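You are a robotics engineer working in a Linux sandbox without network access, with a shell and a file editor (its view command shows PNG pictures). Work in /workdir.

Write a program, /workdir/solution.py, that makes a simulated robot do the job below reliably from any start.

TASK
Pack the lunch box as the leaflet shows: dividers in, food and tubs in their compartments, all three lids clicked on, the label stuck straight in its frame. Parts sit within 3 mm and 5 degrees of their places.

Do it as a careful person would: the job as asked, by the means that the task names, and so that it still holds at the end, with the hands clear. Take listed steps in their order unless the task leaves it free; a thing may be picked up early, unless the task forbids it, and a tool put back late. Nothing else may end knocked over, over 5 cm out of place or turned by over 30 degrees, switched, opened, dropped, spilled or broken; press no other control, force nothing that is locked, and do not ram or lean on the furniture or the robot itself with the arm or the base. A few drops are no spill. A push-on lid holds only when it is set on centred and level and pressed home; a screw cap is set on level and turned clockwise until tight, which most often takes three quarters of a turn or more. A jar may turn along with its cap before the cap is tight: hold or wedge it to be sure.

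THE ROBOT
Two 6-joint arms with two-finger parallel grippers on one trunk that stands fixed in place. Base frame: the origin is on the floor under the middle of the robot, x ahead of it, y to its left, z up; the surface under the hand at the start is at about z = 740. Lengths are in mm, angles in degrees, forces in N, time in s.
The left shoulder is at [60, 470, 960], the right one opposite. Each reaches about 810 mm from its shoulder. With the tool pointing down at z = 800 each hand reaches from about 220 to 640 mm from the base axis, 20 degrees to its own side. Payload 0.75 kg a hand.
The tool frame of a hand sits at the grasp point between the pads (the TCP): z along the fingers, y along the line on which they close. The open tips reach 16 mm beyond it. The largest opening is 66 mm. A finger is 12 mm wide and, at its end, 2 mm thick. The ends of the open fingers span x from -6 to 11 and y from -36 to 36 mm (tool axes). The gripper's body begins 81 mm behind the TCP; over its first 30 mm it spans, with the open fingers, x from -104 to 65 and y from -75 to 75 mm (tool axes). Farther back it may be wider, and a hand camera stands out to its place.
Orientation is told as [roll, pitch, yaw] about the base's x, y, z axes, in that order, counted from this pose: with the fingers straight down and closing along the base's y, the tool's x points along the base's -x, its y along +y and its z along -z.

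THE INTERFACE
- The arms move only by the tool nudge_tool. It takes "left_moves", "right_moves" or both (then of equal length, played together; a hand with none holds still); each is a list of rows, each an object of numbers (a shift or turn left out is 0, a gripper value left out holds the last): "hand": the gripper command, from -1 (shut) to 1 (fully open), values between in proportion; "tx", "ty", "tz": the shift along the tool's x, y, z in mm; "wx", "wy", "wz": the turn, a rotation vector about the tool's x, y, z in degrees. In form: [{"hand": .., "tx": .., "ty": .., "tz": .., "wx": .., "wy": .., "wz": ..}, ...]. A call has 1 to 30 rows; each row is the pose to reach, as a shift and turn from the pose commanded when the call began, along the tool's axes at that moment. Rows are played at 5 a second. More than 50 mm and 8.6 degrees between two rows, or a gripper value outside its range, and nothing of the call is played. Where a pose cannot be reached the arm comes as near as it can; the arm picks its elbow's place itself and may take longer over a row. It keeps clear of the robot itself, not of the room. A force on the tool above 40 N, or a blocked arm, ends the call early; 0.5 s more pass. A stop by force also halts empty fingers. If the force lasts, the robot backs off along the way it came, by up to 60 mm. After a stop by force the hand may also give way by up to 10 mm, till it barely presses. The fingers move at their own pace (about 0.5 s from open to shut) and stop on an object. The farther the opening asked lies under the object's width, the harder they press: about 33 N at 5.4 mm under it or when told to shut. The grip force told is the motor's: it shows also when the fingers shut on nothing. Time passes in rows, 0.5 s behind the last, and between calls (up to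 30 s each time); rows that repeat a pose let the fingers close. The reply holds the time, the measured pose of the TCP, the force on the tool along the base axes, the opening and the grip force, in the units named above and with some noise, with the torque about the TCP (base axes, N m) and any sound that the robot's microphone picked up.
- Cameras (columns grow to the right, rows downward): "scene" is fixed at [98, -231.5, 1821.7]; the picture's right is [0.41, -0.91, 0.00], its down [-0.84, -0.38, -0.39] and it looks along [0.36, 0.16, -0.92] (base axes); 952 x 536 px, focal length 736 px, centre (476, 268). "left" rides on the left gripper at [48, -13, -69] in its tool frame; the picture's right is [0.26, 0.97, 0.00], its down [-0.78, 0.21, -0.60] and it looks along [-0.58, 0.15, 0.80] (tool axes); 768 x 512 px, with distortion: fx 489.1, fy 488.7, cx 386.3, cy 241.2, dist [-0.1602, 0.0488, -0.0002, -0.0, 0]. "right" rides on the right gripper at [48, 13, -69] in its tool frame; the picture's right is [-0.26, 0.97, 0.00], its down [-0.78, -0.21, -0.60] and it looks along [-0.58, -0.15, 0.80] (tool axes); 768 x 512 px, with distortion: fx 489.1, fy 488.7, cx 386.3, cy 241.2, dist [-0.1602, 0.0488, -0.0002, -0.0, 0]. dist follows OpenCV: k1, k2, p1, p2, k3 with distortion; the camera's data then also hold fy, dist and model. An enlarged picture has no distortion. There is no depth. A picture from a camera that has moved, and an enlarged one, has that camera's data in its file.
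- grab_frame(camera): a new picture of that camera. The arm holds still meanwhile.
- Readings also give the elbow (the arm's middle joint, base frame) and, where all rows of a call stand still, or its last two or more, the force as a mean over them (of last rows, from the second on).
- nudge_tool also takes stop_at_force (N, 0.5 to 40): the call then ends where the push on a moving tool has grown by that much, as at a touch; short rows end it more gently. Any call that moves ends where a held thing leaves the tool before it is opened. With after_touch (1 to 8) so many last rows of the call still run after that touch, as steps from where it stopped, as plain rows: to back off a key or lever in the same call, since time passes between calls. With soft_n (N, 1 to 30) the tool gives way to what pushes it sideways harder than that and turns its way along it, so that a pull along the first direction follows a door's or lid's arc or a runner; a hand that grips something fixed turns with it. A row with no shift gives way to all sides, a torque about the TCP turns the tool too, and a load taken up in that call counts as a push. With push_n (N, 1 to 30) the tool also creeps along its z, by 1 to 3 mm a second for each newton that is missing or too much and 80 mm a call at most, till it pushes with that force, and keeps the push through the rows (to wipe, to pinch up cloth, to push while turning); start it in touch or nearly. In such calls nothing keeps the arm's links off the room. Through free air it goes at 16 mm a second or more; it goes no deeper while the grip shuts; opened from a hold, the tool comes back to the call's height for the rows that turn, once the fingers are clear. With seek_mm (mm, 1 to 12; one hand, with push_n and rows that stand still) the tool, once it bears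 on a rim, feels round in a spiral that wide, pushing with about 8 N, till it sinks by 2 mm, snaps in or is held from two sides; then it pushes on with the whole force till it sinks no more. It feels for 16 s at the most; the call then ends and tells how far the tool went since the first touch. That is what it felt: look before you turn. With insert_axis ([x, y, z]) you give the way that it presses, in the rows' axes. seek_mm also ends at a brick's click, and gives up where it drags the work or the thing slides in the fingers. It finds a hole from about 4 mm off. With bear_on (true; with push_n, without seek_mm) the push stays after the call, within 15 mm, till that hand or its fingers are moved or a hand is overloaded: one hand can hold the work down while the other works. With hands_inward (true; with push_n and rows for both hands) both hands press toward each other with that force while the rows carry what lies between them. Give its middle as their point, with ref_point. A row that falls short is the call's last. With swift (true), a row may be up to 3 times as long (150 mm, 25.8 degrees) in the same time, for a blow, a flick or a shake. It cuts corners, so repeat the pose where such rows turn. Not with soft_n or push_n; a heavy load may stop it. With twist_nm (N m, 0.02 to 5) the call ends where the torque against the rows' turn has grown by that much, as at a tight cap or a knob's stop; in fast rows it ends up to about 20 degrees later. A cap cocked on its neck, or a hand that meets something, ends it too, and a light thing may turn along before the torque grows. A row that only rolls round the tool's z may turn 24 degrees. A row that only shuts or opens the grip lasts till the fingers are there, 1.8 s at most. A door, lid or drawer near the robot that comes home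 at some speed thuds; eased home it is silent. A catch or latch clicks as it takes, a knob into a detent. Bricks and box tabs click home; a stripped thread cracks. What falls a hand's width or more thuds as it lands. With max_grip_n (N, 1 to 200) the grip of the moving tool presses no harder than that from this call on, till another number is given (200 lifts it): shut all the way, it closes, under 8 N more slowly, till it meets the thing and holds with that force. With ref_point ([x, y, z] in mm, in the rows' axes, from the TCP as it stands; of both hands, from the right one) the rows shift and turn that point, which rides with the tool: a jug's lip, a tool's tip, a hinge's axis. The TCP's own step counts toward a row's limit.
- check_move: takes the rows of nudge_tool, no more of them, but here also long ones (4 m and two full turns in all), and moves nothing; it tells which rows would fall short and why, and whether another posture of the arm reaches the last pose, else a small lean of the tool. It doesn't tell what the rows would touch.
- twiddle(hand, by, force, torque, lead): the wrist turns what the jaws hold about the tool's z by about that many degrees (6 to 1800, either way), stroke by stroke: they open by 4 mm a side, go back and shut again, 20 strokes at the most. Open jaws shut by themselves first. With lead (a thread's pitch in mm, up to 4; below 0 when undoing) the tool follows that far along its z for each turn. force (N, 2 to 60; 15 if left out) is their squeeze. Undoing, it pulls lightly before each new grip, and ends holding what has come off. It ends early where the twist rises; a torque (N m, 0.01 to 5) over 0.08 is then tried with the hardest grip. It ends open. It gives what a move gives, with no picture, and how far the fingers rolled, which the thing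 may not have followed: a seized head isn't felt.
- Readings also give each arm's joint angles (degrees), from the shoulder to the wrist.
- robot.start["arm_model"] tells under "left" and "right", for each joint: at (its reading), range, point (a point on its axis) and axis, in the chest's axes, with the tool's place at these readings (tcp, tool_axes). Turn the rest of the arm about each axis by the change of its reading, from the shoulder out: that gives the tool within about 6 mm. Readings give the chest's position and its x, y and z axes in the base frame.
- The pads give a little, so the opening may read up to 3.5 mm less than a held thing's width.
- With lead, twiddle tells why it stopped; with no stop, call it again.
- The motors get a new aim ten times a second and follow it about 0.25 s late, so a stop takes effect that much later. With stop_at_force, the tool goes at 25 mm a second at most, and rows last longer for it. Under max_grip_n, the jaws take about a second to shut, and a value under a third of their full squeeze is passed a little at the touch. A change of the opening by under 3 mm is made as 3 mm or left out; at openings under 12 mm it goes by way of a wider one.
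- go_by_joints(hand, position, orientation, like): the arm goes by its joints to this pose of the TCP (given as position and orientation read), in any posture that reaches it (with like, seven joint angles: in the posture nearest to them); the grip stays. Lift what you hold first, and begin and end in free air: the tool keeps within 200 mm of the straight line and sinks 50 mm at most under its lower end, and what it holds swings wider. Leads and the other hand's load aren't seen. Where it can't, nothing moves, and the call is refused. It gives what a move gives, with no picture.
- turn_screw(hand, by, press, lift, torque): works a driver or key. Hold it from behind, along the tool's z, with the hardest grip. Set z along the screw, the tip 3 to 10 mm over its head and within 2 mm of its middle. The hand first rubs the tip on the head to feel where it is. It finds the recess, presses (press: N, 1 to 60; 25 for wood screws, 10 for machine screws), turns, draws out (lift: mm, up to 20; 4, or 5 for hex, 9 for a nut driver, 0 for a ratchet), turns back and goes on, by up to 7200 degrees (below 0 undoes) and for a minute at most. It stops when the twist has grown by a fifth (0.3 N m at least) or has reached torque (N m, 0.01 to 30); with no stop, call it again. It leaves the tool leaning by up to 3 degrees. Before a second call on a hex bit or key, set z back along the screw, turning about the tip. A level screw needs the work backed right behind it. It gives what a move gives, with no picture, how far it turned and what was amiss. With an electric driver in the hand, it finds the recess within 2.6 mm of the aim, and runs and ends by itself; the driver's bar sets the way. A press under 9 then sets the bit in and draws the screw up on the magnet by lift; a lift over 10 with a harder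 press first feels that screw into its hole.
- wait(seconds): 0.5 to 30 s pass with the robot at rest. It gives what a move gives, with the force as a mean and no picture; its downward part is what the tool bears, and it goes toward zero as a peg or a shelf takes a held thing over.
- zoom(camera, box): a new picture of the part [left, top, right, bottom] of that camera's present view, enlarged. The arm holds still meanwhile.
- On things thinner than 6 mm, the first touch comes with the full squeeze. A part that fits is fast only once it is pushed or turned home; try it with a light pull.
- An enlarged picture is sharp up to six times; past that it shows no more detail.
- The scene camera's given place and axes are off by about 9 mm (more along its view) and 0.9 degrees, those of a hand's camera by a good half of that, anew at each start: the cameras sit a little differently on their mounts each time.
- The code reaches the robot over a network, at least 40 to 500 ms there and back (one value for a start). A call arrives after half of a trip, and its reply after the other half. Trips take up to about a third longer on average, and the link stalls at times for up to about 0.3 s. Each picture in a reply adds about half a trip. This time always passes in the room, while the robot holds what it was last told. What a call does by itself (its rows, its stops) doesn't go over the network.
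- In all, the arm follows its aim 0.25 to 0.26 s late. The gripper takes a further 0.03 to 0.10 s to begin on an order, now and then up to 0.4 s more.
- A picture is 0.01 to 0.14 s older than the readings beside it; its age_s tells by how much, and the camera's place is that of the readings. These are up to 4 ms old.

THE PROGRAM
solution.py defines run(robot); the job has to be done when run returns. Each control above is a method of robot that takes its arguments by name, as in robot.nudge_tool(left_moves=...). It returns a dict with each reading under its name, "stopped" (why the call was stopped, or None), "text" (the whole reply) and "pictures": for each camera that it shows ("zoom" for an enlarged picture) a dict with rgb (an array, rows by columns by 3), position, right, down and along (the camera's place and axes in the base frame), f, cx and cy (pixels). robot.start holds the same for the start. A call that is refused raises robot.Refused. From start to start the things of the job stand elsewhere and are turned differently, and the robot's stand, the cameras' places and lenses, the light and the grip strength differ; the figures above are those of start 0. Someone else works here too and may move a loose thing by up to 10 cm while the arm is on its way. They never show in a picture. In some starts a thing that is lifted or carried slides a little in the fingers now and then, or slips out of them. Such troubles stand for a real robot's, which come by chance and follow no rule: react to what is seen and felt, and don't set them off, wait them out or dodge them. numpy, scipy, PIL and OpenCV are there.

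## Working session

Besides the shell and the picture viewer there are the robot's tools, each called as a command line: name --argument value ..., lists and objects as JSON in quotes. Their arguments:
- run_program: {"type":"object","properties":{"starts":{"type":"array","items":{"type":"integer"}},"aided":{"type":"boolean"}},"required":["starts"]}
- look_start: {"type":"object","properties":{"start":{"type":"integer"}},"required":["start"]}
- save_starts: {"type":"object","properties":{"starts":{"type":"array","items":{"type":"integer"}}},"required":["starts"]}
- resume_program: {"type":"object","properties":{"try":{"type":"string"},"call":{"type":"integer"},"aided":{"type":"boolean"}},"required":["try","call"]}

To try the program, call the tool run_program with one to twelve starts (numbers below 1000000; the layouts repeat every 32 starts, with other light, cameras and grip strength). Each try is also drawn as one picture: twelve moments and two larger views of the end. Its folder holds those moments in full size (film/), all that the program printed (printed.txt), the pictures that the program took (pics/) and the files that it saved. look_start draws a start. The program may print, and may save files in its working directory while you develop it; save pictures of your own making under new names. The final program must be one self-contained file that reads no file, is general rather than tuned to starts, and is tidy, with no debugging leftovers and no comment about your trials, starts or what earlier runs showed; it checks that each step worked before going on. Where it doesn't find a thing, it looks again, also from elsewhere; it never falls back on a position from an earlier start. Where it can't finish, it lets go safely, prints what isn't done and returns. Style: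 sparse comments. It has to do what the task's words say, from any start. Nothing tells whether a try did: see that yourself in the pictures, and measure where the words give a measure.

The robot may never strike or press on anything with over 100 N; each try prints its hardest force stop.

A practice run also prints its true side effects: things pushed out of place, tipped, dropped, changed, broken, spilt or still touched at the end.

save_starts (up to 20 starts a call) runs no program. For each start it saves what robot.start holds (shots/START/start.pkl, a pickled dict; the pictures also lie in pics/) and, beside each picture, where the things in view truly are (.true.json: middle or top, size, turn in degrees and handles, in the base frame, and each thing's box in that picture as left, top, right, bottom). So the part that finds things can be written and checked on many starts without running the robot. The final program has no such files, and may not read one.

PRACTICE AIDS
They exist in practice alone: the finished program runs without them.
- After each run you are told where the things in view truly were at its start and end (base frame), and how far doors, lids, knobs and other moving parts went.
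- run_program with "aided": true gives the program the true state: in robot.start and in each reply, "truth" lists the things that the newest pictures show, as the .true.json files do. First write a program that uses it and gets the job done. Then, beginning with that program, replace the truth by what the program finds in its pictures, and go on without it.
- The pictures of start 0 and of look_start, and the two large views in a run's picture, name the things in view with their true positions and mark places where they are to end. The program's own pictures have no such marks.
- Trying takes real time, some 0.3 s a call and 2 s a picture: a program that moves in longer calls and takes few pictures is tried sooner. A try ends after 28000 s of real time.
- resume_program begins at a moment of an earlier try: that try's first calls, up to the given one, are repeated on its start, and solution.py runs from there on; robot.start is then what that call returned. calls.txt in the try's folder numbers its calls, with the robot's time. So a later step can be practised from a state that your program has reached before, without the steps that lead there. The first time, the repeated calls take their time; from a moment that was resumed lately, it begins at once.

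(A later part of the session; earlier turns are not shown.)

View /workdir/v/b.png

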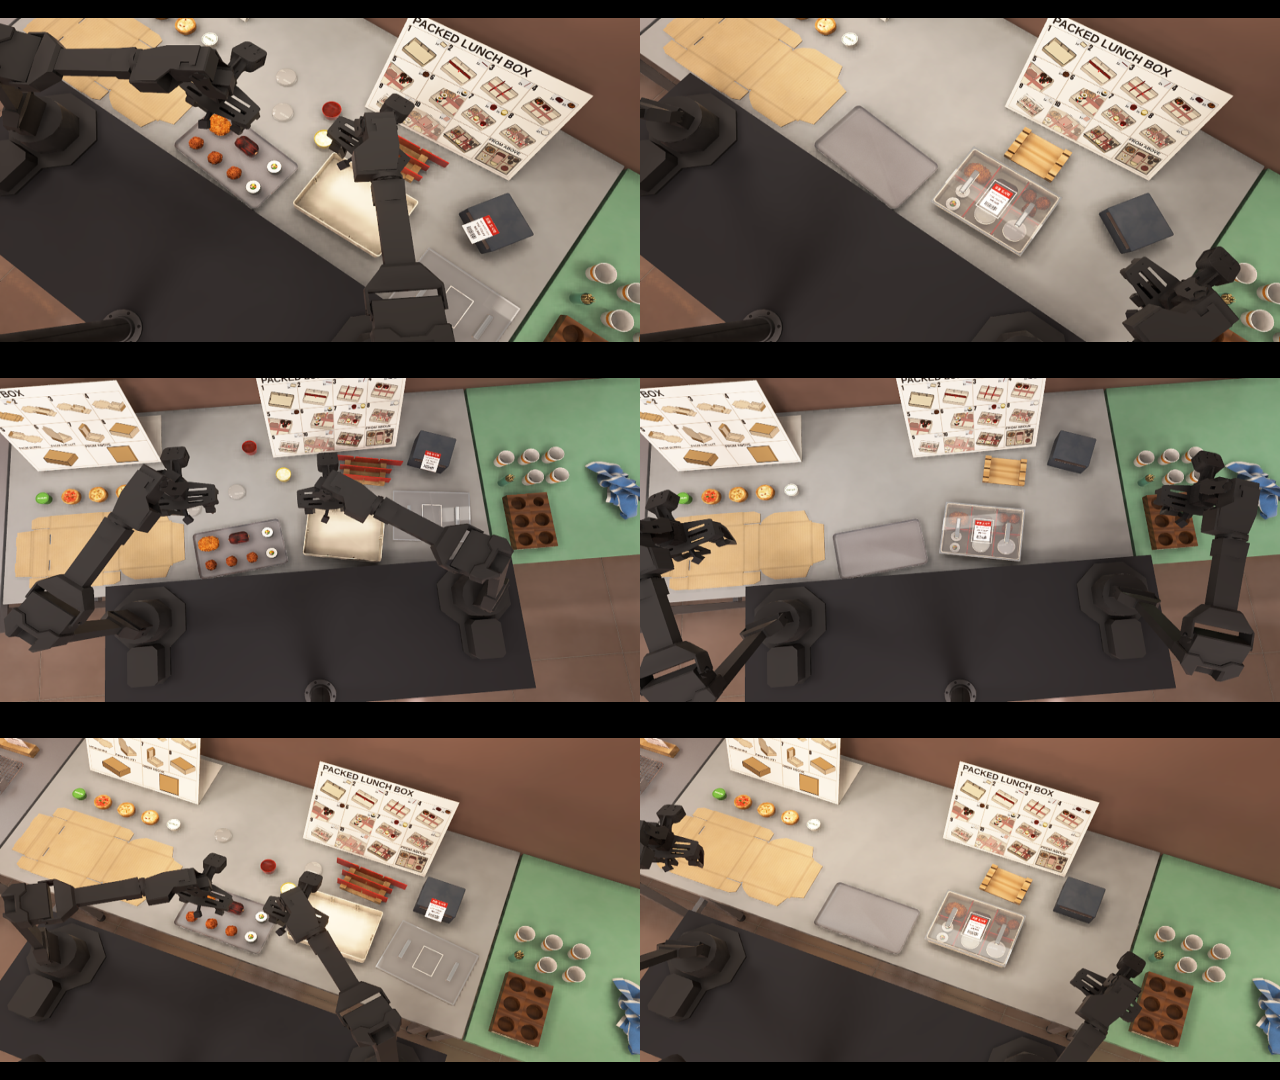

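```bash
cd /workdir && cat src/80_lids.py
```

```text
# ---------------------------------------------------------------- lids and label

TIP = np.array([2.5, 0.0, 16.2])
# The label bends at its thirds; it is pinched this deep at its near end.
FOLD, DEPTH = 70 / 3, 10.5
# How far it draws back as it is let go.
SLACK = 0.5


def pinch(turn, flip):
    """The tool's pose about the label's near fold."""
    R = rz(90 + turn) @ np.array([[0.0, 0, 1], [1, 0, 0], [0, 1, 0]]) @ rz(flip)
    return Pose([0, DEPTH - FOLD, 0], R) * Pose(-TIP)


def peeling(label, grip, slope):
    """The opening, and the tool's poses: before the label, round its end, bending that up, gripping it, and lifted."""
    tangent, fold = np.tan(np.radians(slope)), label * Pose([0, FOLD - 35, 0], rx(-slope))
    depth = 8.5 + 4.5 * tangent
    gap = depth * tangent + 10.5
    around = fold * Pose(rx(slope) @ [0, -FOLD, 0] + [0, FOLD + depth - DEPTH, gap / 2 - 4.5]) * grip
    rise = 4.5 * np.hypot(1, tangent) + FOLD * np.sin(max(0, np.radians(slope) - np.arcsin(min(1, gap / 2 / FOLD))))
    return gap, around * Pose([0, 0, -22]), around, around.up(rise), fold * grip, (fold * grip).up(22)


def laying(frame, grip, steep, slope):
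    """The tool's pose at which the label's far edge lies on its line and its far third has this slope.

    Below zero that third lies flat and the middle one comes down too.
    """
    far, middle = max(slope, 0), max((steep + 1.9 * slope) / 2.9, 2)
    return frame * Pose([0, 35, 0] + (rx(-far) + rx(-middle)) @ [0, -FOLD, 0], rx(-steep)) * grip


def level(pose, z):
    return standing(*pose.p[:2], z, pose.yaw)


class Job(Packer):
    def fingertips(self, point):
        """The arm and the tool's pose that best put the shut fingers on a point from above."""
        options = []
        for arm, pitch in itertools.product(self.arms, (0, 10, 20, 30)):
            tool = Pose(point, rz(bearing(point - arm.shoulder)) @ ry(-pitch) @ DOWNWARD) * Pose(-TIP)
            found = reach_cost(arm, tool, 40)
            if found:
                options.append((found[0] + pitch / 4, len(options), arm, tool))
        if not options:
            raise Failed("no hand reaches the place to press")
        return min(options)[2:]

    def poise(self, point):
        arm, tool = self.fingertips(point)
        for _ in range(3):
            try:
                self.travel(arm, tool.up(22), gap=0, level=CARRY + 15)
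                arm.go(tool.up(7), speed=40)
                arm.settle(tool.up(7), 1.0, TIP, 1.5, 1.5)
                return arm, tool
            except Mishap as mishap:
                mishap.report()
                self.park(arm)
        raise Failed("the %s hand doesn't get to where it has to press" % arm.side)

    def snaps(self):
        return sum(arm.snaps for arm in self.arms)

    def press(self, point, most):
        """Presses harder and harder on a point until something snaps."""
        arm, tool = self.poise(point)
        q, snaps = arm.joints(tool, arm.q, 0.5, 0.0), arm.snaps
        for force in range(0, most + 1, 5):
            start, end = arm.command, arm.pressing(q, TIP, force)
            done = arm.send([start + (end - start) * part for part in (0.4, 0.8, 1.0)])
            dbg("      press", force, tool.to(arm.pose), arm.force)
            if arm.snaps > snaps or not done:
                break
        arm.send([arm.pressing(q, TIP, 0)] * done + [q])
        arm.go(tool.up(20), speed=50)
        self.park(arm)

    def clicked_on(self, lid):
        """Sets a lid on and presses it. Returns whether it was heard to snap."""
        snaps = self.snaps()
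        self.fetch(lid)
        view = self.inside_view() if lid.kind is TUB_LID else self.scene(lid.pose.p, 140)
        self.resight(view, lid, 10, 4)
        dbg("   lid lies", lid.place.to(lid.seat), true_seat(lid))
        if lid.miss()[0] < (5 if lid.kind is TUB_LID else 20):
            self.press(lid.pose(UP * lid.kind.height), 15 if self.snaps() > snaps else 50)
        return self.snaps() > snaps

    def cap(self, tub, contents):
        """Clicks a round lid on a tub; from then on the two are one thing."""
        lid = self.of_kind(TUB_LID)[0]
        for _ in range(5):
            lid.place = tub.seat.up(25.5)
            if self.clicked_on(lid):
                self.things.remove(lid)
                tub.kind, tub.seat = CAPPED_TUB, level(lid.seat, FLOOR)
                tub.limit, tub.placings = 1.6, 0
                self.inspect()
                return self.pack(contents)
            self.fetch(lid, aside=True)
            self.inspect()
            self.pack(contents)
        raise Failed("the lid doesn't click on the %s" % tub.kind.name)

    def make_room(self, contents):
        """Draws the box by its far wall off the robot's platform, if the big lid would meet that."""
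        for _ in range(3):
            lack = 13 - PLATFORM.distance(self.box.pose(BIG_LID.hull)).min()
            if lack < 0:
                return
            side = max(np.r_[np.eye(3)[:2], -np.eye(3)[:2]], key=lambda way: self.box.pose.R[0] @ way)
            arm, tool = self.poise(self.box.pose(side * (BOX - 17) + [0, 20 * side[0], BOX[2] - 8]))
            outward = self.box.pose.R @ side
            arm.go(tool, tool.shifted(outward * (lack + 19)), speed=15, free=False)
            dbg("   drawn", lack, tool.to(arm.pose), arm.force)
            arm.go(arm.pose.shifted(-6 * outward), speed=15)
            self.park(arm)
            self.inspect()
            self.pack(contents)

    def close(self):
        """Clicks the big lid on; from then on the box is known by the lid's frame."""
        lid = self.of_kind(BIG_LID)[0]
        for _ in range(5):
            if self.clicked_on(lid):
                yaw = self.box.pose.yaw
                self.things = self.of_kind(LABEL)
                self.box.kind = CLOSED_BOX
                self.box.put(standing(*lid.pose.p[:2], TABLE, yaw + wrap(lid.pose.yaw - yaw, 180)))
                return
            lid.put(lid.pose.up(TABLE + BOX[2] - 2.5 - lid.pose.p[2]), self.box)
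        raise Failed("the big lid doesn't click on")

    def frame(self):
        return self.box.pose.up(CLOSED_BOX.height)

    def label_plan(self, label):
        """The arm, its grip, and how steep the label's end is as it is taken and as it is laid."""
        solids = self.solids(label) + [Solid(standing(0, 0, 0), 2000, 2000, TABLE)]

        def cost(arm, tools, gap):
            joints = [arm.joints(tool, None, 10, 6) for tool in tools]
            span = min(norm(tool([0, 0, -arm.hand]) - arm.shoulder) for tool in tools)
            if any(q is None for q in joints) or span < 220 or np.ptp(joints, axis=0).max() > 70:
                return np.inf
            points = hand_points(round(gap))
            room = clearance(tools, points[points[:, 2] < -25], solids).min()
            bend = min(abs(q[4]) for q in joints)
            if room < 6 or bend < 11:
                return np.inf
            return (max(0, 18 - room) ** 2 / 12 + max(0, 22 - bend) ** 2 / 15 + max(0, 235 - span) / 5
                    + (joints[0][5] / 150) ** 4)

        options = []
        for arm, turn, flip in itertools.product(self.arms, (0, -12, 12, -24, 24), (180, 0)):
            grip = pinch(turn, flip)
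            takes = [(cost(arm, poses, gap) + ((slope - 25) / 14) ** 2, slope) for slope in range(15, 56, 5)
                     for gap, *poses in [peeling(label.pose, grip, slope)]]
            lays = [(cost(arm, [laying(self.frame(), grip, steep, slope) for slope in (steep, -90)], 8)
                     + ((steep - 55 - flip / 30) / 14) ** 2, steep) for steep in range(55, 86, 5)]
            (take, slope), (lay, steep) = min(takes), min(lays)
            options.append((take + lay + (turn / 12) ** 2, len(options), arm, grip, slope, steep))
        dbg("label plan", min(options)[:2], min(options)[4:])
        if min(options)[0] == np.inf:
            raise Failed("the label can't be brought to its frame")
        return min(options)[2:]

    def peel(self, label, arm, grip, slope):
        gap, before = peeling(label.pose, grip, slope)[:2]
        self.travel(arm, before, gap=gap, level=CARRY + 30)
        view = self.glance(arm)
        # At so flat an angle its print is easily taken for its edge, so the fit starts from several heights.
        fits = [fit_pose(LABEL, label.pose.up(z), [view], [4, 4, 3, 0.5, 0.5, 2], 9.0) for z in (0, -3, 3, -6, 6)]
        pose, fitting, visible = max(fits, key=lambda fit: fit[1] - 0.006 * norm(fit[0].p - label.pose.p))
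        dbg("   label", label.pose.to(pose), "fit %.2f vis %.2f" % (fitting, visible), truth_of("label"))
        if fitting < 0.6 or visible < 0.25 or norm(pose.p - label.pose.p) > 12:
            raise Mishap("the label isn't where it was")
        _, before, around, bending, gripping, lifted = peeling(pose, grip, slope)
        arm.go(before, around * Pose([0, 0, -7]), speed=30)
        arm.settle(around * Pose([0, 0, -7]), 1.5, TIP, 1.5, 1.5)
        done = arm.go(around, bending, gripping, speed=25, free=False)
        dbg("   pinch", gripping.to(arm.pose), arm.width, self.glance(arm) and truth_of("label"))
        if not done or arm.set_gap(0, slack=False) > 2.5:
            arm.set_gap(gap)
            arm.go(before, speed=25, free=False)
            raise Mishap("the fingers missed the label")
        dbg("   pinched", gripping.to(arm.pose), arm.width, self.glance(arm) and truth_of("label"))
        arm.go(lifted, speed=20, free=False)

    def frame_seen(self, view, frame):
        """The frame's pose by its thin lines, near the given one, or None."""
        lines, top = view.ridges(6, frame.p), Pose(UP * CLOSED_BOX.height)
        box = frame * top.inv()
        # One edge of a line is easily taken for the other, so the fit starts from all sides.
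        guesses = [box * Pose([x, y, 0]) for x, y in ((0, 0), (-2.5, 0), (2.5, 0), (0, -2.5), (0, 2.5))]
        guesses += [pose for _, pose in search(lines, CLOSED_BOX, box.p, 12, box.p[2], box.yaw, 3, True)[:1]]
        fits = [fit_pose(CLOSED_BOX, guess, [lines], [2, 2, 0.5, 0.02, 0.02, 2], 2.5, guess * top) for guess in guesses]
        box, fitting, visible = max(fits, key=lambda fit: fit[1] - 0.015 * norm(fit[0].p - box.p))
        dbg("      frame", (frame.inv() * box * top).p, "%.1f fit %.2f vis %.2f" % ((frame.inv() * box).yaw, fitting, visible))
        return box * top if fitting > 0.45 and visible > 0.1 else None

    def label_miss(self, view, frame, slope):
        """Where the label would come to lie, in the frame's axes, by its red band."""
        edge = Pose([0, BAND.half[1], 0])
        tilted = Pose(R=rx(-slope)) * edge.inv()
        band = frame * Pose([0, 35, 0]) * tilted
        for _, pose in search(view, BAND, band.p, 18, band.p[2], band.yaw, 12)[:2]:
            line = frame * level(frame.inv() * pose * edge, 0)
            sigma = [4, 4, 0.4, 5 if slope else 1, 1, 5]
            band, fitting, visible = fit_pose(BAND, line * tilted, [view], sigma, 4.0, line)
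            miss = level(frame.inv() * band * edge, 0) * Pose([0, -35, 0])
            dbg("      band", miss.p, "%.1f tilt %.0f fit %.2f vis %.2f" % (miss.yaw, band.tilt, fitting, visible), truth_of("label"), truth_of("cream"))
            if fitting > 0.6 and visible > 0.4:
                return miss
        raise Mishap("the label isn't seen over its frame")

    def steer(self, arm, grip, steep, frame, creep):
        """Steers the label while only its far edge touches. Returns the frame, the one to aim at and the true grip."""
        aim, slope, height = frame, max(20, steep - 40), frame.p[2]
        arm.go(laying(aim, grip, steep, steep), speed=25)
        for step in range(8):
            tool, lifted = (laying(aim, grip, steep, angle) for angle in (slope, steep))
            arm.go(tool, speed=25)
            arm.settle(tool, 0.7 if step else 2.0, TIP, 1.2, 0.8)
            view, before = self.glance(arm), frame
            frame = self.frame_seen(view, level(frame, height)) or frame
            miss = self.label_miss(view, frame, slope).shifted([0, creep, 0])
            # What the label is off along its length comes of how deep it is gripped.
            aim = level(arm.pose * tool.inv() * aim, frame.p[2]) * miss.inv()
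            deeper = np.array([0, (frame.inv() * aim).p[1], 0])
            aim, grip = aim * Pose(-deeper), grip.shifted(deeper)
            if slope < 18 and norm(miss.p) < 1.1 and abs(miss.yaw) < 1.7:
                break
            # If the box has come along, the glue has taken hold.
            if step and norm((frame.p - before.p)[:2]) > 1.5:
                arm.go(lifted.up(2), speed=20, free=False)
            slope = 14
        return level(frame, height), aim, grip

    def lay(self, label, arm, grip, steep):
        """Lowers the label into its frame and lets go if it lies right; else peels it off again."""
        frame, creep, grip = self.frame(), 0.0, grip.shifted([0, -3.5, 0])
        for landing in range(6):
            self.travel(arm, laying(frame, grip, steep, steep).up(12), label,
                        (Pose([0, FOLD - 35, 0]) * grip).inv(), level=CARRY + 30 * (landing == 0))
            frame = self.frame_seen(self.glance(arm), level(frame, self.frame().p[2]))
            if not frame:
                raise Mishap("the frame isn't where it was")
            frame, aim, grip = self.steer(arm, grip, steep, frame, creep)
            tools = [laying(aim, grip, steep, slope) for slope in (steep, 14, 6, 0, -12, -90)]
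            arm.go(*tools[2:], speed=15, free=False)
            view = self.glance(arm)
            frame = self.frame_seen(view, frame) or frame
            miss = self.label_miss(view, frame, 0).shifted([0, -SLACK, 0])
            if max(norm(miss.p) / 3, abs(miss.yaw) / 5) > 0.5 + 0.12 * min(landing, 4):
                creep += 0.7 * miss.p[1]
                arm.go(*tools[-2::-1], speed=15, free=False)
            elif self.stays(arm, tools[-1], frame):
                self.box.put(level(frame, TABLE))
                return label.put(self.frame(), self.box)
        raise Mishap("the label doesn't come to lie straight")

    def stays(self, arm, tool, frame):
        """Lets go of the label and returns whether it stays on the lid; if it clings to a finger, grips it again."""
        arm.set_gap(8, slack=False)
        away = tool.shifted(frame.R @ [0, -9, 0]) * Pose([0, 0, -12])
        arm.go(away, speed=15)
        arm.go(away.up(20), speed=20)
        view = self.glance(arm)
        try:
            if norm(self.label_miss(view, self.frame_seen(view, frame) or frame, 0).p) < 7:
                return True
        except Mishap:
            pass
        arm.set_gap(0)
        return False

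    def rub_down(self):
        spots = [self.frame()([x, y, 0]) for y in (FOLD, 0, -FOLD) for x in (-12, 12)]
        arm, first = self.poise(spots[0])
        commands = []
        for spot in spots:
            tool = first.shifted(spot - spots[0])
            above, q = (arm.joints(tool.up(height), arm.q, 0.5, 0.0) for height in (8, 0))
            commands += [above] * 2 + [arm.pressing(q, TIP, force) for force in (0, 6, 10, 10, 10, 0)] + [above]
        arm.send(commands)
        arm.go(tool.up(25), speed=50)
        self.park(arm)

    def stick(self):
        label, peeled = self.of_kind(LABEL)[0], False
        for _ in range(4):
            checkpoint(self)
            try:
                self.track_box()
                peeled = peeled and not self.resight(self.scene(label.pose.p, 90), label, 14, 4)
                if not peeled:
                    self.update(label)
                    arm, grip, slope, steep = self.label_plan(label)
                    self.peel(label, arm, grip, slope)
                    peeled = True
                self.lay(label, arm, grip, steep)
                break
            except Mishap as mishap:
                mishap.report()
                self.park(self.right)
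                self.park(self.left)
        else:
            raise Failed("the label isn't on the lid")
        self.rub_down()
        view = self.track_box()
        miss = self.label_miss(view, self.frame_seen(view, self.frame()) or self.frame(), 0)
        if norm(miss.p) > 3 or abs(miss.yaw) > 5:
            raise Failed("the label doesn't lie straight in its frame")

    def undone(self):
        return [thing.kind.name for thing in self.things
                if thing.kind in (TUB_LID, BIG_LID, LABEL) or thing.miss()[0] > 3 or thing.miss()[1] > 5]

    def let_go(self):
        """Sets down whatever a hand still holds and takes the hands away."""
        for arm in self.arms:
            try:
                if arm.gap == 0 and arm.width > 0.8:
                    arm.go(arm.pose.up(TABLE + 8 - arm.pose(TIP)[2]), speed=25, free=False, stop_at_force=8)
                    arm.set_gap(min(OPENING, arm.width + 12))
                self.park(arm)
            except (Failed, self.robot.Refused):
                continue

    def run(self):
        contents = [thing for thing in self.things if thing.kind not in (TUB_LID, BIG_LID, LABEL)]
        self.calibrate()
        self.survey()
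        self.pack(contents)
        for tub in self.of_kind(RADISH, SAUCE):
            self.cap(tub, contents)
        self.make_room(contents)
        self.close()
        self.stick()


def leaflet():
    """The things in the order of packing. X runs along the box to the right, Y to the back."""
    return [Thing(LONG), Thing(SHORT, -40.5, yaw=90), Thing(SHORT, 40.5, yaw=90),
            Thing(CROQUETTE, -81, 43.5), Thing(RIB, 0, 43.5),
            Thing(BITE, 61.5, 61.3), Thing(BITE, 100.5, 61.3), Thing(BITE, 81, 25.3),
            Thing(ROLL, -81, -63.5), Thing(ROLL, -81, -23.5),
            Thing(RADISH, 0, -43.5), Thing(SAUCE, 81, -43.5), Thing(TUB_LID), Thing(TUB_LID),
            Thing(BIG_LID, z=BOX[2] - SKIRT), Thing(LABEL)]


def run(robot):
    job = Job(robot, leaflet())
    try:
        job.run()
        print("The lunch box is packed, closed and labelled.")
    except Exception as reason:
        print("Not finished: %s. Still to do: %s." % (reason, ", ".join(job.undone())))
        job.let_go()
```

run_program --starts '[436,437,438,439,440,441,442,443,444,445,446,447]' --aided false

```text
start 436: the program ran to its end; ended at 1760 s after 875 calls; force stops 0; side effects: none; picture: runs/095_start436/film.png
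truly, at the start (base frame, mm): cream lunch box middle [344.0, -178.0, 765.0], turned -100.0 degrees; long divider middle [591.0, -179.0, 766.0], turned -82.0 degrees; short divider middle [521.0, -189.0, 766.0], turned -82.0 degrees; short divider middle [556.0, -184.0, 766.0], turned -82.0 degrees; small croquette middle [355.0, 248.0, 759.0], turned -82.0 degrees; glazed rib middle [369.0, 149.0, 758.0], turned -82.0 degrees; rice roll slice middle [382.0, 55.0, 755.0], turned -82.0 degrees; rice roll slice middle [307.0, 44.0, 755.0], turned -82.0 degrees; chicken bite middle [277.0, 242.0, 758.0], turned -82.0 degrees; chicken bite middle [287.0, 175.0, 758.0], turned -82.0 degrees; chicken bite middle [296.0, 109.0, 758.0], turned -82.0 degrees; radish tub middle [510.0, -39.0, 755.0], turned 23.0 degrees; sauce tub middle [555.0, 74.0, 755.0], turned -92.0 degrees; lunch box label middle [505.0, -399.0, 815.0], turned -82.0 degrees; round tub lid middle [660.0, 151.0, 745.0], turned -148.0 degrees; round tub lid middle [493.0, 201.0, 745.0], turned -170.0 degrees
truly, at the end (base frame, mm): cream lunch box middle [338.0, -166.0, 765.0], turned -101.0 degrees; long divider middle [338.0, -166.0, 764.0], turned -101.0 degrees; short divider middle [330.0, -206.0, 764.0], turned -11.0 degrees; short divider middle [346.0, -126.0, 764.0], turned -11.0 degrees; small croquette middle [395.0, -95.0, 759.0], turned 79.0 degrees; glazed rib middle [380.0, -175.0, 758.0], turned -101.0 degrees; rice roll slice middle [331.0, -82.0, 755.0], turned -123.0 degrees; rice roll slice middle [290.0, -74.0, 755.0], turned -92.0 degrees; chicken bite middle [379.0, -275.0, 758.0], turned -122.0 degrees; chicken bite middle [346.0, -250.0, 758.0], turned -120.0 degrees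; chicken bite middle [386.0, -238.0, 758.0], turned -120.0 degrees; radish tub middle [294.0, -158.0, 759.0], turned 29.0 degrees; sauce tub middle [279.0, -236.0, 759.0], turned -119.0 degrees; lunch box label middle [337.0, -166.0, 793.0], turned -101.0 degrees; round tub lid middle [294.0, -158.0, 773.0], turned 156.0 degrees; round tub lid middle [279.0, -236.0, 773.0], turned 150.0 degrees
Trying again: the croquette slipped out.
Trying again: the right hand met something on its way down.
The lunch box is packed, closed and labelled.

start 437: the program ran to its end; ended at 1339 s after 783 calls; force stops 0; side effects: none; picture: runs/095_start437/film.png
truly, at the start (base frame, mm): cream lunch box middle [371.0, -240.0, 765.0], turned -174.0 degrees; long divider middle [615.0, -265.0, 766.0], turned -91.0 degrees; short divider middle [545.0, -264.0, 766.0], turned -91.0 degrees; short divider middle [580.0, -265.0, 766.0], turned -91.0 degrees; small croquette middle [340.0, 223.0, 759.0], turned -87.0 degrees; glazed rib middle [346.0, 124.0, 758.0], turned -87.0 degrees; rice roll slice middle [351.0, 28.0, 755.0], turned -87.0 degrees; rice roll slice middle [276.0, 24.0, 755.0], turned -87.0 degrees; chicken bite middle [262.0, 223.0, 758.0], turned -87.0 degrees; chicken bite middle [266.0, 156.0, 758.0], turned -87.0 degrees; chicken bite middle [270.0, 89.0, 758.0], turned -87.0 degrees; radish tub middle [468.0, -76.0, 755.0], turned 165.0 degrees; sauce tub middle [525.0, 219.0, 755.0], turned -106.0 degrees; lunch box label middle [578.0, -523.0, 815.0], turned -122.0 degrees; round tub lid middle [595.0, -12.0, 745.0], turned -165.0 degrees; round tub lid middle [605.0, 97.0, 745.0], turned -150.0 degrees
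truly, at the end (base frame, mm): cream lunch box middle [367.0, -240.0, 765.0], turned -176.0 degrees; long divider middle [367.0, -239.0, 764.0], turned 4.0 degrees; short divider middle [407.0, -237.0, 764.0], turned -86.0 degrees; short divider middle [327.0, -242.0, 764.0], turned -87.0 degrees; small croquette middle [283.0, -201.0, 759.0], turned 4.0 degrees; glazed rib middle [366.0, -196.0, 758.0], turned 5.0 degrees; rice roll slice middle [289.0, -269.0, 755.0], turned -114.0 degrees; rice roll slice middle [290.0, -308.0, 755.0], turned -113.0 degrees; chicken bite middle [446.0, -209.0, 758.0], turned -45.0 degrees; chicken bite middle [423.0, -174.0, 758.0], turned -70.0 degrees; chicken bite middle [462.0, -172.0, 758.0], turned -107.0 degrees; radish tub middle [370.0, -283.0, 759.0], turned 153.0 degrees; sauce tub middle [450.0, -278.0, 759.0], turned -164.0 degrees; lunch box label middle [366.0, -239.0, 793.0], turned 4.0 degrees; round tub lid middle [370.0, -283.0, 773.0], turned -177.0 degrees; round tub lid middle [450.0, -278.0, 773.0], turned 171.0 degrees
Trying again: the chicken bite slipped out.
The lunch box is packed, closed and labelled.

start 438: the program ran to its end; ended at 1447 s after 754 calls; force stops 0; side effects: none; picture: runs/095_start438/film.png
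truly, at the start (base frame, mm): cream lunch box middle [383.0, -81.0, 765.0], turned -92.0 degrees; long divider middle [582.0, -108.0, 766.0], turned -95.0 degrees; short divider middle [513.0, -102.0, 766.0], turned -95.0 degrees; short divider middle [548.0, -105.0, 766.0], turned -95.0 degrees; small croquette middle [358.0, 306.0, 759.0], turned -89.0 degrees; glazed rib middle [360.0, 206.0, 758.0], turned -89.0 degrees; rice roll slice middle [362.0, 111.0, 755.0], turned -89.0 degrees; rice roll slice middle [286.0, 109.0, 755.0], turned -89.0 degrees; chicken bite middle [280.0, 308.0, 758.0], turned -89.0 degrees; chicken bite middle [282.0, 242.0, 758.0], turned -89.0 degrees; chicken bite middle [283.0, 175.0, 758.0], turned -89.0 degrees; radish tub middle [564.0, 52.0, 755.0], turned -92.0 degrees; sauce tub middle [548.0, 356.0, 755.0], turned -15.0 degrees; lunch box label middle [546.0, -396.0, 815.0], turned -77.0 degrees; round tub lid middle [505.0, 171.0, 745.0], turned 72.0 degrees; round tub lid middle [666.0, 270.0, 745.0], turned -7.0 degrees
truly, at the end (base frame, mm): cream lunch box middle [377.0, -75.0, 765.0], turned -93.0 degrees; long divider middle [377.0, -75.0, 764.0], turned -93.0 degrees; short divider middle [375.0, -116.0, 764.0], turned 177.0 degrees; short divider middle [379.0, -35.0, 764.0], turned 178.0 degrees; small croquette middle [422.0, 5.0, 759.0], turned -93.0 degrees; glazed rib middle [421.0, -76.0, 758.0], turned -92.0 degrees; rice roll slice middle [317.0, 6.0, 755.0], turned -91.0 degrees; rice roll slice middle [356.0, 6.0, 755.0], turned -88.0 degrees; chicken bite middle [433.0, -177.0, 758.0], turned -45.0 degrees; chicken bite middle [398.0, -157.0, 758.0], turned -115.0 degrees; chicken bite middle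 [435.0, -138.0, 758.0], turned -136.0 degrees; radish tub middle [334.0, -74.0, 759.0], turned -144.0 degrees; sauce tub middle [331.0, -155.0, 759.0], turned -109.0 degrees; lunch box label middle [377.0, -76.0, 793.0], turned -93.0 degrees; round tub lid middle [334.0, -74.0, 773.0], turned 39.0 degrees; round tub lid middle [331.0, -155.0, 773.0], turned -100.0 degrees
Trying again: the left hand met something on its way down.
Trying again: the radish tub isn't where it was.
The lunch box is packed, closed and labelled.

start 439: the program ran to its end; ended at 1762 s after 809 calls; force stops 0; side effects: lb roll1 broken; picture: runs/095_start439/film.png
truly, at the start (base frame, mm): cream lunch box middle [323.0, -86.0, 765.0], turned -79.0 degrees; long divider middle [556.0, -166.0, 766.0], turned -87.0 degrees; short divider middle [486.0, -170.0, 766.0], turned -87.0 degrees; short divider middle [521.0, -168.0, 766.0], turned -87.0 degrees; small croquette middle [291.0, 359.0, 759.0], turned -86.0 degrees; glazed rib middle [299.0, 259.0, 758.0], turned -86.0 degrees; rice roll slice middle [306.0, 164.0, 755.0], turned -86.0 degrees; rice roll slice middle [230.0, 159.0, 755.0], turned -86.0 degrees; chicken bite middle [213.0, 357.0, 758.0], turned -86.0 degrees; chicken bite middle [218.0, 291.0, 758.0], turned -86.0 degrees; chicken bite middle [223.0, 224.0, 758.0], turned -86.0 degrees; radish tub middle [412.0, 329.0, 755.0], turned 105.0 degrees; sauce tub middle [569.0, -2.0, 755.0], turned 174.0 degrees; lunch box label middle [475.0, -410.0, 815.0], turned -94.0 degrees; round tub lid middle [623.0, 235.0, 745.0], turned -161.0 degrees; round tub lid middle [434.0, 185.0, 745.0], turned -85.0 degrees
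truly, at the end (base frame, mm): cream lunch box middle [314.0, -95.0, 765.0], turned -80.0 degrees; long divider middle [314.0, -95.0, 764.0], turned -80.0 degrees; short divider middle [321.0, -135.0, 764.0], turned -170.0 degrees; short divider middle [307.0, -55.0, 764.0], turned -170.0 degrees; small croquette middle [343.0, -8.0, 759.0], turned -80.0 degrees; glazed rib middle [356.0, -88.0, 758.0], turned -80.0 degrees; rice roll slice middle [239.0, -24.0, 754.0], turned -89.0 degrees; rice roll slice middle [277.0, -19.0, 755.0], turned -72.0 degrees; chicken bite middle [353.0, -170.0, 758.0], turned -180.0 degrees; chicken bite middle [391.0, -184.0, 758.0], turned -81.0 degrees; chicken bite middle [384.0, -145.0, 758.0], turned -14.0 degrees; radish tub middle [271.0, -103.0, 759.0], turned 55.0 degrees; sauce tub middle [286.0, -180.0, 759.0], turned -148.0 degrees; lunch box label middle [314.0, -95.0, 793.0], turned -80.0 degrees; round tub lid middle [271.0, -103.0, 773.0], turned 179.0 degrees; round tub lid middle [286.0, -180.0, 773.0], turned -136.0 degrees
Trying again: the chicken bite slipped out.
Trying again: the fingers missed the rice roll.
Trying again: the rice roll slipped out.
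The lunch box is packed, closed and labelled.

start 440: the program ran to its end; ended at 1495 s after 803 calls; force stops 0; side effects: none; picture: runs/095_start440/film.png
truly, at the start (base frame, mm): cream lunch box middle [364.0, -116.0, 765.0], turned -90.0 degrees; long divider middle [592.0, -184.0, 766.0], turned -101.0 degrees; short divider middle [523.0, -171.0, 766.0], turned -101.0 degrees; short divider middle [557.0, -177.0, 766.0], turned -101.0 degrees; small croquette middle [353.0, 308.0, 759.0], turned -84.0 degrees; glazed rib middle [364.0, 209.0, 758.0], turned -84.0 degrees; rice roll slice middle [375.0, 114.0, 755.0], turned -84.0 degrees; rice roll slice middle [299.0, 106.0, 755.0], turned -84.0 degrees; chicken bite middle [275.0, 304.0, 758.0], turned -84.0 degrees; chicken bite middle [282.0, 237.0, 758.0], turned -84.0 degrees; chicken bite middle [290.0, 171.0, 758.0], turned -84.0 degrees; radish tub middle [479.0, 132.0, 755.0], turned 10.0 degrees; sauce tub middle [500.0, 218.0, 755.0], turned 21.0 degrees; lunch box label middle [547.0, -416.0, 815.0], turned -118.0 degrees; round tub lid middle [515.0, -18.0, 745.0], turned 0.0 degrees; round tub lid middle [568.0, 92.0, 745.0], turned -139.0 degrees
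truly, at the end (base frame, mm): cream lunch box middle [356.0, -111.0, 765.0], turned -90.0 degrees; long divider middle [355.0, -111.0, 764.0], turned -90.0 degrees; short divider middle [355.0, -151.0, 764.0], turned 180.0 degrees; short divider middle [355.0, -71.0, 764.0], turned 180.0 degrees; small croquette middle [398.0, -30.0, 759.0], turned -91.0 degrees; glazed rib middle [398.0, -112.0, 758.0], turned -90.0 degrees; rice roll slice middle [331.0, -31.0, 755.0], turned -100.0 degrees; rice roll slice middle [292.0, -30.0, 755.0], turned -81.0 degrees; chicken bite middle [381.0, -191.0, 758.0], turned -113.0 degrees; chicken bite middle [415.0, -212.0, 758.0], turned -99.0 degrees; chicken bite middle [418.0, -173.0, 758.0], turned -71.0 degrees; radish tub middle [313.0, -111.0, 759.0], turned -80.0 degrees; sauce tub middle [311.0, -192.0, 759.0], turned -56.0 degrees; lunch box label middle [356.0, -110.0, 793.0], turned -90.0 degrees; round tub lid middle [313.0, -111.0, 773.0], turned 74.0 degrees; round tub lid middle [311.0, -192.0, 773.0], turned -95.0 degrees
The lunch box is packed, closed and labelled.

start 441: the program ran to its end; ended at 1832 s after 836 calls; force stops 0; side effects: none; picture: runs/095_start441/film.png
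truly, at the start (base frame, mm): cream lunch box middle [363.0, -167.0, 765.0], turned -86.0 degrees; long divider middle [605.0, -147.0, 766.0], turned -90.0 degrees; short divider middle [535.0, -147.0, 766.0], turned -90.0 degrees; short divider middle [570.0, -147.0, 766.0], turned -90.0 degrees; small croquette middle [344.0, 322.0, 759.0], turned -86.0 degrees; glazed rib middle [351.0, 223.0, 758.0], turned -86.0 degrees; rice roll slice middle [357.0, 128.0, 755.0], turned -86.0 degrees; rice roll slice middle [281.0, 123.0, 755.0], turned -86.0 degrees; chicken bite middle [266.0, 322.0, 758.0], turned -86.0 degrees; chicken bite middle [270.0, 255.0, 758.0], turned -86.0 degrees; chicken bite middle [275.0, 188.0, 758.0], turned -86.0 degrees; radish tub middle [512.0, 168.0, 755.0], turned 120.0 degrees; sauce tub middle [526.0, 297.0, 755.0], turned -53.0 degrees; lunch box label middle [493.0, -463.0, 815.0], turned -56.0 degrees; round tub lid middle [527.0, 24.0, 745.0], turned -175.0 degrees; round tub lid middle [655.0, 223.0, 745.0], turned 94.0 degrees
truly, at the end (base frame, mm): cream lunch box middle [362.0, -159.0, 765.0], turned -84.0 degrees; long divider middle [362.0, -159.0, 764.0], turned -84.0 degrees; short divider middle [367.0, -199.0, 764.0], turned -174.0 degrees; short divider middle [358.0, -119.0, 764.0], turned 6.0 degrees; small croquette middle [397.0, -74.0, 759.0], turned -85.0 degrees; glazed rib middle [406.0, -153.0, 758.0], turned -84.0 degrees; rice roll slice middle [290.0, -86.0, 755.0], turned -112.0 degrees; rice roll slice middle [330.0, -82.0, 755.0], turned -94.0 degrees; chicken bite middle [432.0, -253.0, 758.0], turned -142.0 degrees; chicken bite middle [394.0, -238.0, 758.0], turned -127.0 degrees; chicken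 bite middle [429.0, -214.0, 758.0], turned -92.0 degrees; radish tub middle [319.0, -164.0, 759.0], turned 81.0 degrees; sauce tub middle [327.0, -242.0, 759.0], turned -122.0 degrees; lunch box label middle [366.0, -160.0, 793.0], turned -84.0 degrees; round tub lid middle [319.0, -164.0, 773.0], turned 145.0 degrees; round tub lid middle [327.0, -242.0, 773.0], turned 25.0 degrees
Trying again: the croquette isn't where it was.
Not finished: the label doesn't lie straight in its frame. Still to do: label.

start 442: the program ran to its end; ended at 1445 s after 746 calls; force stops 0; side effects: none; picture: runs/095_start442/film.png
truly, at the start (base frame, mm): cream lunch box middle [409.0, -237.0, 765.0], turned -106.0 degrees; long divider middle [668.0, -211.0, 766.0], turned -92.0 degrees; short divider middle [598.0, -209.0, 766.0], turned -92.0 degrees; short divider middle [633.0, -210.0, 766.0], turned -92.0 degrees; small croquette middle [407.0, 163.0, 759.0], turned -93.0 degrees; glazed rib middle [402.0, 64.0, 758.0], turned -93.0 degrees; rice roll slice middle [397.0, -31.0, 755.0], turned -93.0 degrees; rice roll slice middle [321.0, -28.0, 755.0], turned -93.0 degrees; chicken bite middle [330.0, 172.0, 758.0], turned -93.0 degrees; chicken bite middle [326.0, 105.0, 758.0], turned -93.0 degrees; chicken bite middle [323.0, 38.0, 758.0], turned -93.0 degrees; radish tub middle [529.0, 96.0, 755.0], turned 155.0 degrees; sauce tub middle [554.0, -38.0, 755.0], turned 152.0 degrees; lunch box label middle [647.0, -523.0, 815.0], turned -106.0 degrees; round tub lid middle [638.0, 55.0, 745.0], turned -33.0 degrees; round tub lid middle [634.0, 159.0, 745.0], turned -80.0 degrees
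truly, at the end (base frame, mm): cream lunch box middle [404.0, -228.0, 765.0], turned -107.0 degrees; long divider middle [404.0, -228.0, 764.0], turned -107.0 degrees; short divider middle [392.0, -267.0, 764.0], turned -17.0 degrees; short divider middle [416.0, -190.0, 764.0], turned -17.0 degrees; small croquette middle [468.0, -164.0, 759.0], turned -107.0 degrees; glazed rib middle [445.0, -240.0, 758.0], turned -108.0 degrees; rice roll slice middle [404.0, -145.0, 755.0], turned -98.0 degrees; rice roll slice middle [366.0, -132.0, 755.0], turned -116.0 degrees; chicken bite middle [405.0, -312.0, 758.0], turned -141.0 degrees; chicken bite middle [431.0, -341.0, 758.0], turned -141.0 degrees; chicken bite middle [444.0, -305.0, 758.0], turned -113.0 degrees; radish tub middle [363.0, -214.0, 759.0], turned 109.0 degrees; sauce tub middle [338.0, -292.0, 759.0], turned 149.0 degrees; lunch box label middle [404.0, -229.0, 793.0], turned -107.0 degrees; round tub lid middle [363.0, -214.0, 773.0], turned -126.0 degrees; round tub lid middle [338.0, -292.0, 773.0], turned -143.0 degrees
The lunch box is packed, closed and labelled.

start 443: the program ran to its end; ended at 1275 s after 690 calls; force stops 0; side effects: none; picture: runs/095_start443/film.png
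truly, at the start (base frame, mm): cream lunch box middle [380.0, -212.0, 765.0], turned -90.0 degrees; long divider middle [600.0, -242.0, 766.0], turned -69.0 degrees; short divider middle [535.0, -267.0, 766.0], turned -69.0 degrees; short divider middle [567.0, -255.0, 766.0], turned -69.0 degrees; small croquette middle [342.0, 218.0, 759.0], turned -88.0 degrees; glazed rib middle [347.0, 118.0, 758.0], turned -88.0 degrees; rice roll slice middle [351.0, 23.0, 755.0], turned -88.0 degrees; rice roll slice middle [275.0, 19.0, 755.0], turned -88.0 degrees; chicken bite middle [264.0, 219.0, 758.0], turned -88.0 degrees; chicken bite middle [267.0, 152.0, 758.0], turned -88.0 degrees; chicken bite middle [270.0, 85.0, 758.0], turned -88.0 degrees; radish tub middle [587.0, 188.0, 755.0], turned 39.0 degrees; sauce tub middle [610.0, 94.0, 755.0], turned 122.0 degrees; lunch box label middle [551.0, -437.0, 815.0], turned -86.0 degrees; round tub lid middle [488.0, 121.0, 745.0], turned -100.0 degrees; round tub lid middle [532.0, -41.0, 745.0], turned -77.0 degrees
truly, at the end (base frame, mm): cream lunch box middle [381.0, -217.0, 765.0], turned -88.0 degrees; long divider middle [381.0, -217.0, 764.0], turned -88.0 degrees; short divider middle [382.0, -258.0, 764.0], turned 2.0 degrees; short divider middle [380.0, -177.0, 764.0], turned 2.0 degrees; small croquette middle [421.0, -136.0, 759.0], turned -89.0 degrees; glazed rib middle [424.0, -216.0, 758.0], turned -88.0 degrees; rice roll slice middle [353.0, -138.0, 755.0], turned -100.0 degrees; rice roll slice middle [314.0, -138.0, 755.0], turned -97.0 degrees; chicken bite middle [445.0, -315.0, 758.0], turned -113.0 degrees; chicken bite middle [443.0, -278.0, 758.0], turned -147.0 degrees; chicken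 bite middle [409.0, -297.0, 758.0], turned -131.0 degrees; radish tub middle [338.0, -218.0, 759.0], turned -21.0 degrees; sauce tub middle [339.0, -299.0, 759.0], turned 34.0 degrees; lunch box label middle [380.0, -217.0, 793.0], turned -88.0 degrees; round tub lid middle [339.0, -299.0, 773.0], turned -143.0 degrees; round tub lid middle [338.0, -218.0, 773.0], turned 150.0 degrees
The lunch box is packed, closed and labelled.

start 444: the program ran to its end; ended at 1522 s after 798 calls; force stops 0; side effects: none; picture: runs/095_start444/film.png
truly, at the start (base frame, mm): cream lunch box middle [445.0, -180.0, 765.0], turned -94.0 degrees; long divider middle [658.0, -179.0, 766.0], turned -79.0 degrees; short divider middle [589.0, -192.0, 766.0], turned -79.0 degrees; short divider middle [624.0, -185.0, 766.0], turned -79.0 degrees; small croquette middle [420.0, 229.0, 759.0], turned -88.0 degrees; glazed rib middle [423.0, 129.0, 758.0], turned -88.0 degrees; rice roll slice middle [425.0, 34.0, 755.0], turned -88.0 degrees; rice roll slice middle [349.0, 32.0, 755.0], turned -88.0 degrees; chicken bite middle [342.0, 231.0, 758.0], turned -88.0 degrees; chicken bite middle [344.0, 164.0, 758.0], turned -88.0 degrees; chicken bite middle [346.0, 97.0, 758.0], turned -88.0 degrees; radish tub middle [533.0, 138.0, 755.0], turned 92.0 degrees; sauce tub middle [540.0, 289.0, 755.0], turned -85.0 degrees; lunch box label middle [592.0, -438.0, 815.0], turned -124.0 degrees; round tub lid middle [665.0, 98.0, 745.0], turned 118.0 degrees; round tub lid middle [606.0, 199.0, 745.0], turned 85.0 degrees
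truly, at the end (base frame, mm): cream lunch box middle [432.0, -183.0, 765.0], turned -95.0 degrees; long divider middle [432.0, -183.0, 764.0], turned -95.0 degrees; short divider middle [428.0, -223.0, 764.0], turned -5.0 degrees; short divider middle [436.0, -143.0, 764.0], turned -5.0 degrees; small croquette middle [482.0, -106.0, 759.0], turned -95.0 degrees; glazed rib middle [476.0, -188.0, 758.0], turned -94.0 degrees; rice roll slice middle [415.0, -100.0, 755.0], turned -123.0 degrees; rice roll slice middle [376.0, -97.0, 755.0], turned -94.0 degrees; chicken bite middle [450.0, -266.0, 758.0], turned -153.0 degrees; chicken bite middle [484.0, -287.0, 758.0], turned -138.0 degrees; chicken bite middle [487.0, -250.0, 758.0], turned -138.0 degrees; radish tub middle [388.0, -179.0, 759.0], turned 56.0 degrees; sauce tub middle [380.0, -260.0, 759.0], turned -150.0 degrees; lunch box label middle [432.0, -182.0, 793.0], turned -95.0 degrees; round tub lid middle [388.0, -179.0, 773.0], turned 24.0 degrees; round tub lid middle [380.0, -260.0, 773.0], turned 4.0 degrees
The lunch box is packed, closed and labelled.

start 445: the program ran to its end; ended at 1726 s after 944 calls; force stops 0; side effects: none; picture: runs/095_start445/film.png
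truly, at the start (base frame, mm): cream lunch box middle [358.0, -126.0, 765.0], turned -90.0 degrees; long divider middle [599.0, -224.0, 766.0], turned -85.0 degrees; short divider middle [529.0, -230.0, 766.0], turned -85.0 degrees; short divider middle [564.0, -227.0, 766.0], turned -85.0 degrees; small croquette middle [353.0, 287.0, 759.0], turned -88.0 degrees; glazed rib middle [356.0, 187.0, 758.0], turned -88.0 degrees; rice roll slice middle [359.0, 92.0, 755.0], turned -88.0 degrees; rice roll slice middle [283.0, 89.0, 755.0], turned -88.0 degrees; chicken bite middle [275.0, 289.0, 758.0], turned -88.0 degrees; chicken bite middle [277.0, 222.0, 758.0], turned -88.0 degrees; chicken bite middle [279.0, 155.0, 758.0], turned -88.0 degrees; radish tub middle [545.0, 1.0, 755.0], turned 113.0 degrees; sauce tub middle [708.0, 229.0, 755.0], turned 126.0 degrees; lunch box label middle [561.0, -462.0, 815.0], turned -66.0 degrees; round tub lid middle [616.0, 262.0, 745.0], turned 107.0 degrees; round tub lid middle [483.0, 132.0, 745.0], turned 56.0 degrees
truly, at the end (base frame, mm): cream lunch box middle [351.0, -131.0, 765.0], turned -90.0 degrees; long divider middle [351.0, -131.0, 764.0], turned -90.0 degrees; short divider middle [352.0, -172.0, 764.0], turned 0.0 degrees; short divider middle [352.0, -90.0, 764.0], turned 0.0 degrees; small croquette middle [394.0, -51.0, 759.0], turned -89.0 degrees; glazed rib middle [395.0, -130.0, 758.0], turned 91.0 degrees; rice roll slice middle [326.0, -51.0, 755.0], turned -117.0 degrees; rice roll slice middle [287.0, -51.0, 755.0], turned -88.0 degrees; chicken bite middle [413.0, -192.0, 758.0], turned -98.0 degrees; chicken bite middle [378.0, -212.0, 758.0], turned 173.0 degrees; chicken bite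 middle [414.0, -232.0, 758.0], turned -95.0 degrees; radish tub middle [309.0, -131.0, 759.0], turned 128.0 degrees; sauce tub middle [308.0, -211.0, 759.0], turned 96.0 degrees; lunch box label middle [351.0, -131.0, 793.0], turned -89.0 degrees; round tub lid middle [308.0, -211.0, 773.0], turned 92.0 degrees; round tub lid middle [309.0, -131.0, 773.0], turned 29.0 degrees
The lunch box is packed, closed and labelled.

start 446: the program ran to its end; ended at 1301 s after 734 calls; force stops 0; side effects: none; picture: runs/095_start446/film.png
truly, at the start (base frame, mm): cream lunch box middle [334.0, -187.0, 765.0], turned -81.0 degrees; long divider middle [594.0, -144.0, 766.0], turned -91.0 degrees; short divider middle [524.0, -143.0, 766.0], turned -91.0 degrees; short divider middle [559.0, -143.0, 766.0], turned -91.0 degrees; small croquette middle [327.0, 267.0, 759.0], turned -89.0 degrees; glazed rib middle [328.0, 167.0, 758.0], turned -89.0 degrees; rice roll slice middle [329.0, 72.0, 755.0], turned -89.0 degrees; rice roll slice middle [253.0, 71.0, 755.0], turned -89.0 degrees; chicken bite middle [249.0, 271.0, 758.0], turned -89.0 degrees; chicken bite middle [250.0, 204.0, 758.0], turned -89.0 degrees; chicken bite middle [251.0, 137.0, 758.0], turned -89.0 degrees; radish tub middle [447.0, 41.0, 755.0], turned 89.0 degrees; sauce tub middle [425.0, 175.0, 755.0], turned 168.0 degrees; lunch box label middle [503.0, -381.0, 815.0], turned -85.0 degrees; round tub lid middle [605.0, 157.0, 745.0], turned 7.0 degrees; round tub lid middle [527.0, 1.0, 745.0], turned -105.0 degrees
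truly, at the end (base frame, mm): cream lunch box middle [334.0, -180.0, 765.0], turned -80.0 degrees; long divider middle [334.0, -180.0, 764.0], turned -80.0 degrees; short divider middle [341.0, -219.0, 764.0], turned -170.0 degrees; short divider middle [327.0, -140.0, 764.0], turned 9.0 degrees; small croquette middle [364.0, -93.0, 759.0], turned -81.0 degrees; glazed rib middle [376.0, -173.0, 758.0], turned -80.0 degrees; rice roll slice middle [297.0, -105.0, 755.0], turned -129.0 degrees; rice roll slice middle [257.0, -111.0, 755.0], turned -88.0 degrees; chicken bite middle [411.0, -267.0, 758.0], turned -112.0 degrees; chicken bite middle [372.0, -255.0, 758.0], turned -170.0 degrees; chicken bite middle [404.0, -228.0, 758.0], turned -169.0 degrees; radish tub middle [290.0, -187.0, 759.0], turned 53.0 degrees; sauce tub middle [305.0, -268.0, 759.0], turned 177.0 degrees; lunch box label middle [334.0, -179.0, 793.0], turned -80.0 degrees; round tub lid middle [305.0, -268.0, 773.0], turned -45.0 degrees; round tub lid middle [290.0, -187.0, 773.0], turned -96.0 degrees
Trying again: the rice roll isn't where it was.
Trying again: the big lid slipped out.
The lunch box is packed, closed and labelled.

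start 447: the program ran to its end; ended at 1492 s after 715 calls; force stops 0; side effects: none; picture: runs/095_start447/film.png
truly, at the start (base frame, mm): cream lunch box middle [313.0, -39.0, 765.0], turned -91.0 degrees; long divider middle [588.0, -81.0, 766.0], turned -88.0 degrees; short divider middle [518.0, -84.0, 766.0], turned -88.0 degrees; short divider middle [553.0, -82.0, 766.0], turned -88.0 degrees; small croquette middle [295.0, 384.0, 759.0], turned -84.0 degrees; glazed rib middle [306.0, 285.0, 758.0], turned -84.0 degrees; rice roll slice middle [316.0, 190.0, 755.0], turned -84.0 degrees; rice roll slice middle [241.0, 182.0, 755.0], turned -84.0 degrees; chicken bite middle [217.0, 380.0, 758.0], turned -84.0 degrees; chicken bite middle [224.0, 313.0, 758.0], turned -84.0 degrees; chicken bite middle [232.0, 246.0, 758.0], turned -84.0 degrees; radish tub middle [539.0, 278.0, 755.0], turned -69.0 degrees; sauce tub middle [457.0, 340.0, 755.0], turned -73.0 degrees; lunch box label middle [447.0, -345.0, 815.0], turned -73.0 degrees; round tub lid middle [545.0, 97.0, 745.0], turned 8.0 degrees; round tub lid middle [430.0, 184.0, 745.0], turned -163.0 degrees
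truly, at the end (base frame, mm): cream lunch box middle [310.0, -29.0, 765.0], turned -91.0 degrees; long divider middle [310.0, -29.0, 764.0], turned -91.0 degrees; short divider middle [309.0, -69.0, 764.0], turned -1.0 degrees; short divider middle [311.0, 12.0, 764.0], turned 179.0 degrees; small croquette middle [355.0, 50.0, 759.0], turned -91.0 degrees; glazed rib middle [353.0, -31.0, 758.0], turned -91.0 degrees; rice roll slice middle [288.0, 52.0, 755.0], turned -100.0 degrees; rice roll slice middle [249.0, 53.0, 755.0], turned -82.0 degrees; chicken bite middle [335.0, -110.0, 758.0], turned -40.0 degrees; chicken bite middle [370.0, -90.0, 758.0], turned -54.0 degrees; chicken bite middle [371.0, -131.0, 758.0], turned -100.0 degrees; radish tub middle [267.0, -28.0, 759.0], turned -116.0 degrees; sauce tub middle [264.0, -109.0, 759.0], turned -120.0 degrees; lunch box label middle [310.0, -30.0, 793.0], turned -91.0 degrees; round tub lid middle [264.0, -109.0, 773.0], turned -9.0 degrees; round tub lid middle [267.0, -28.0, 773.0], turned 166.0 degrees
The lunch box is packed, closed and labelled.
```

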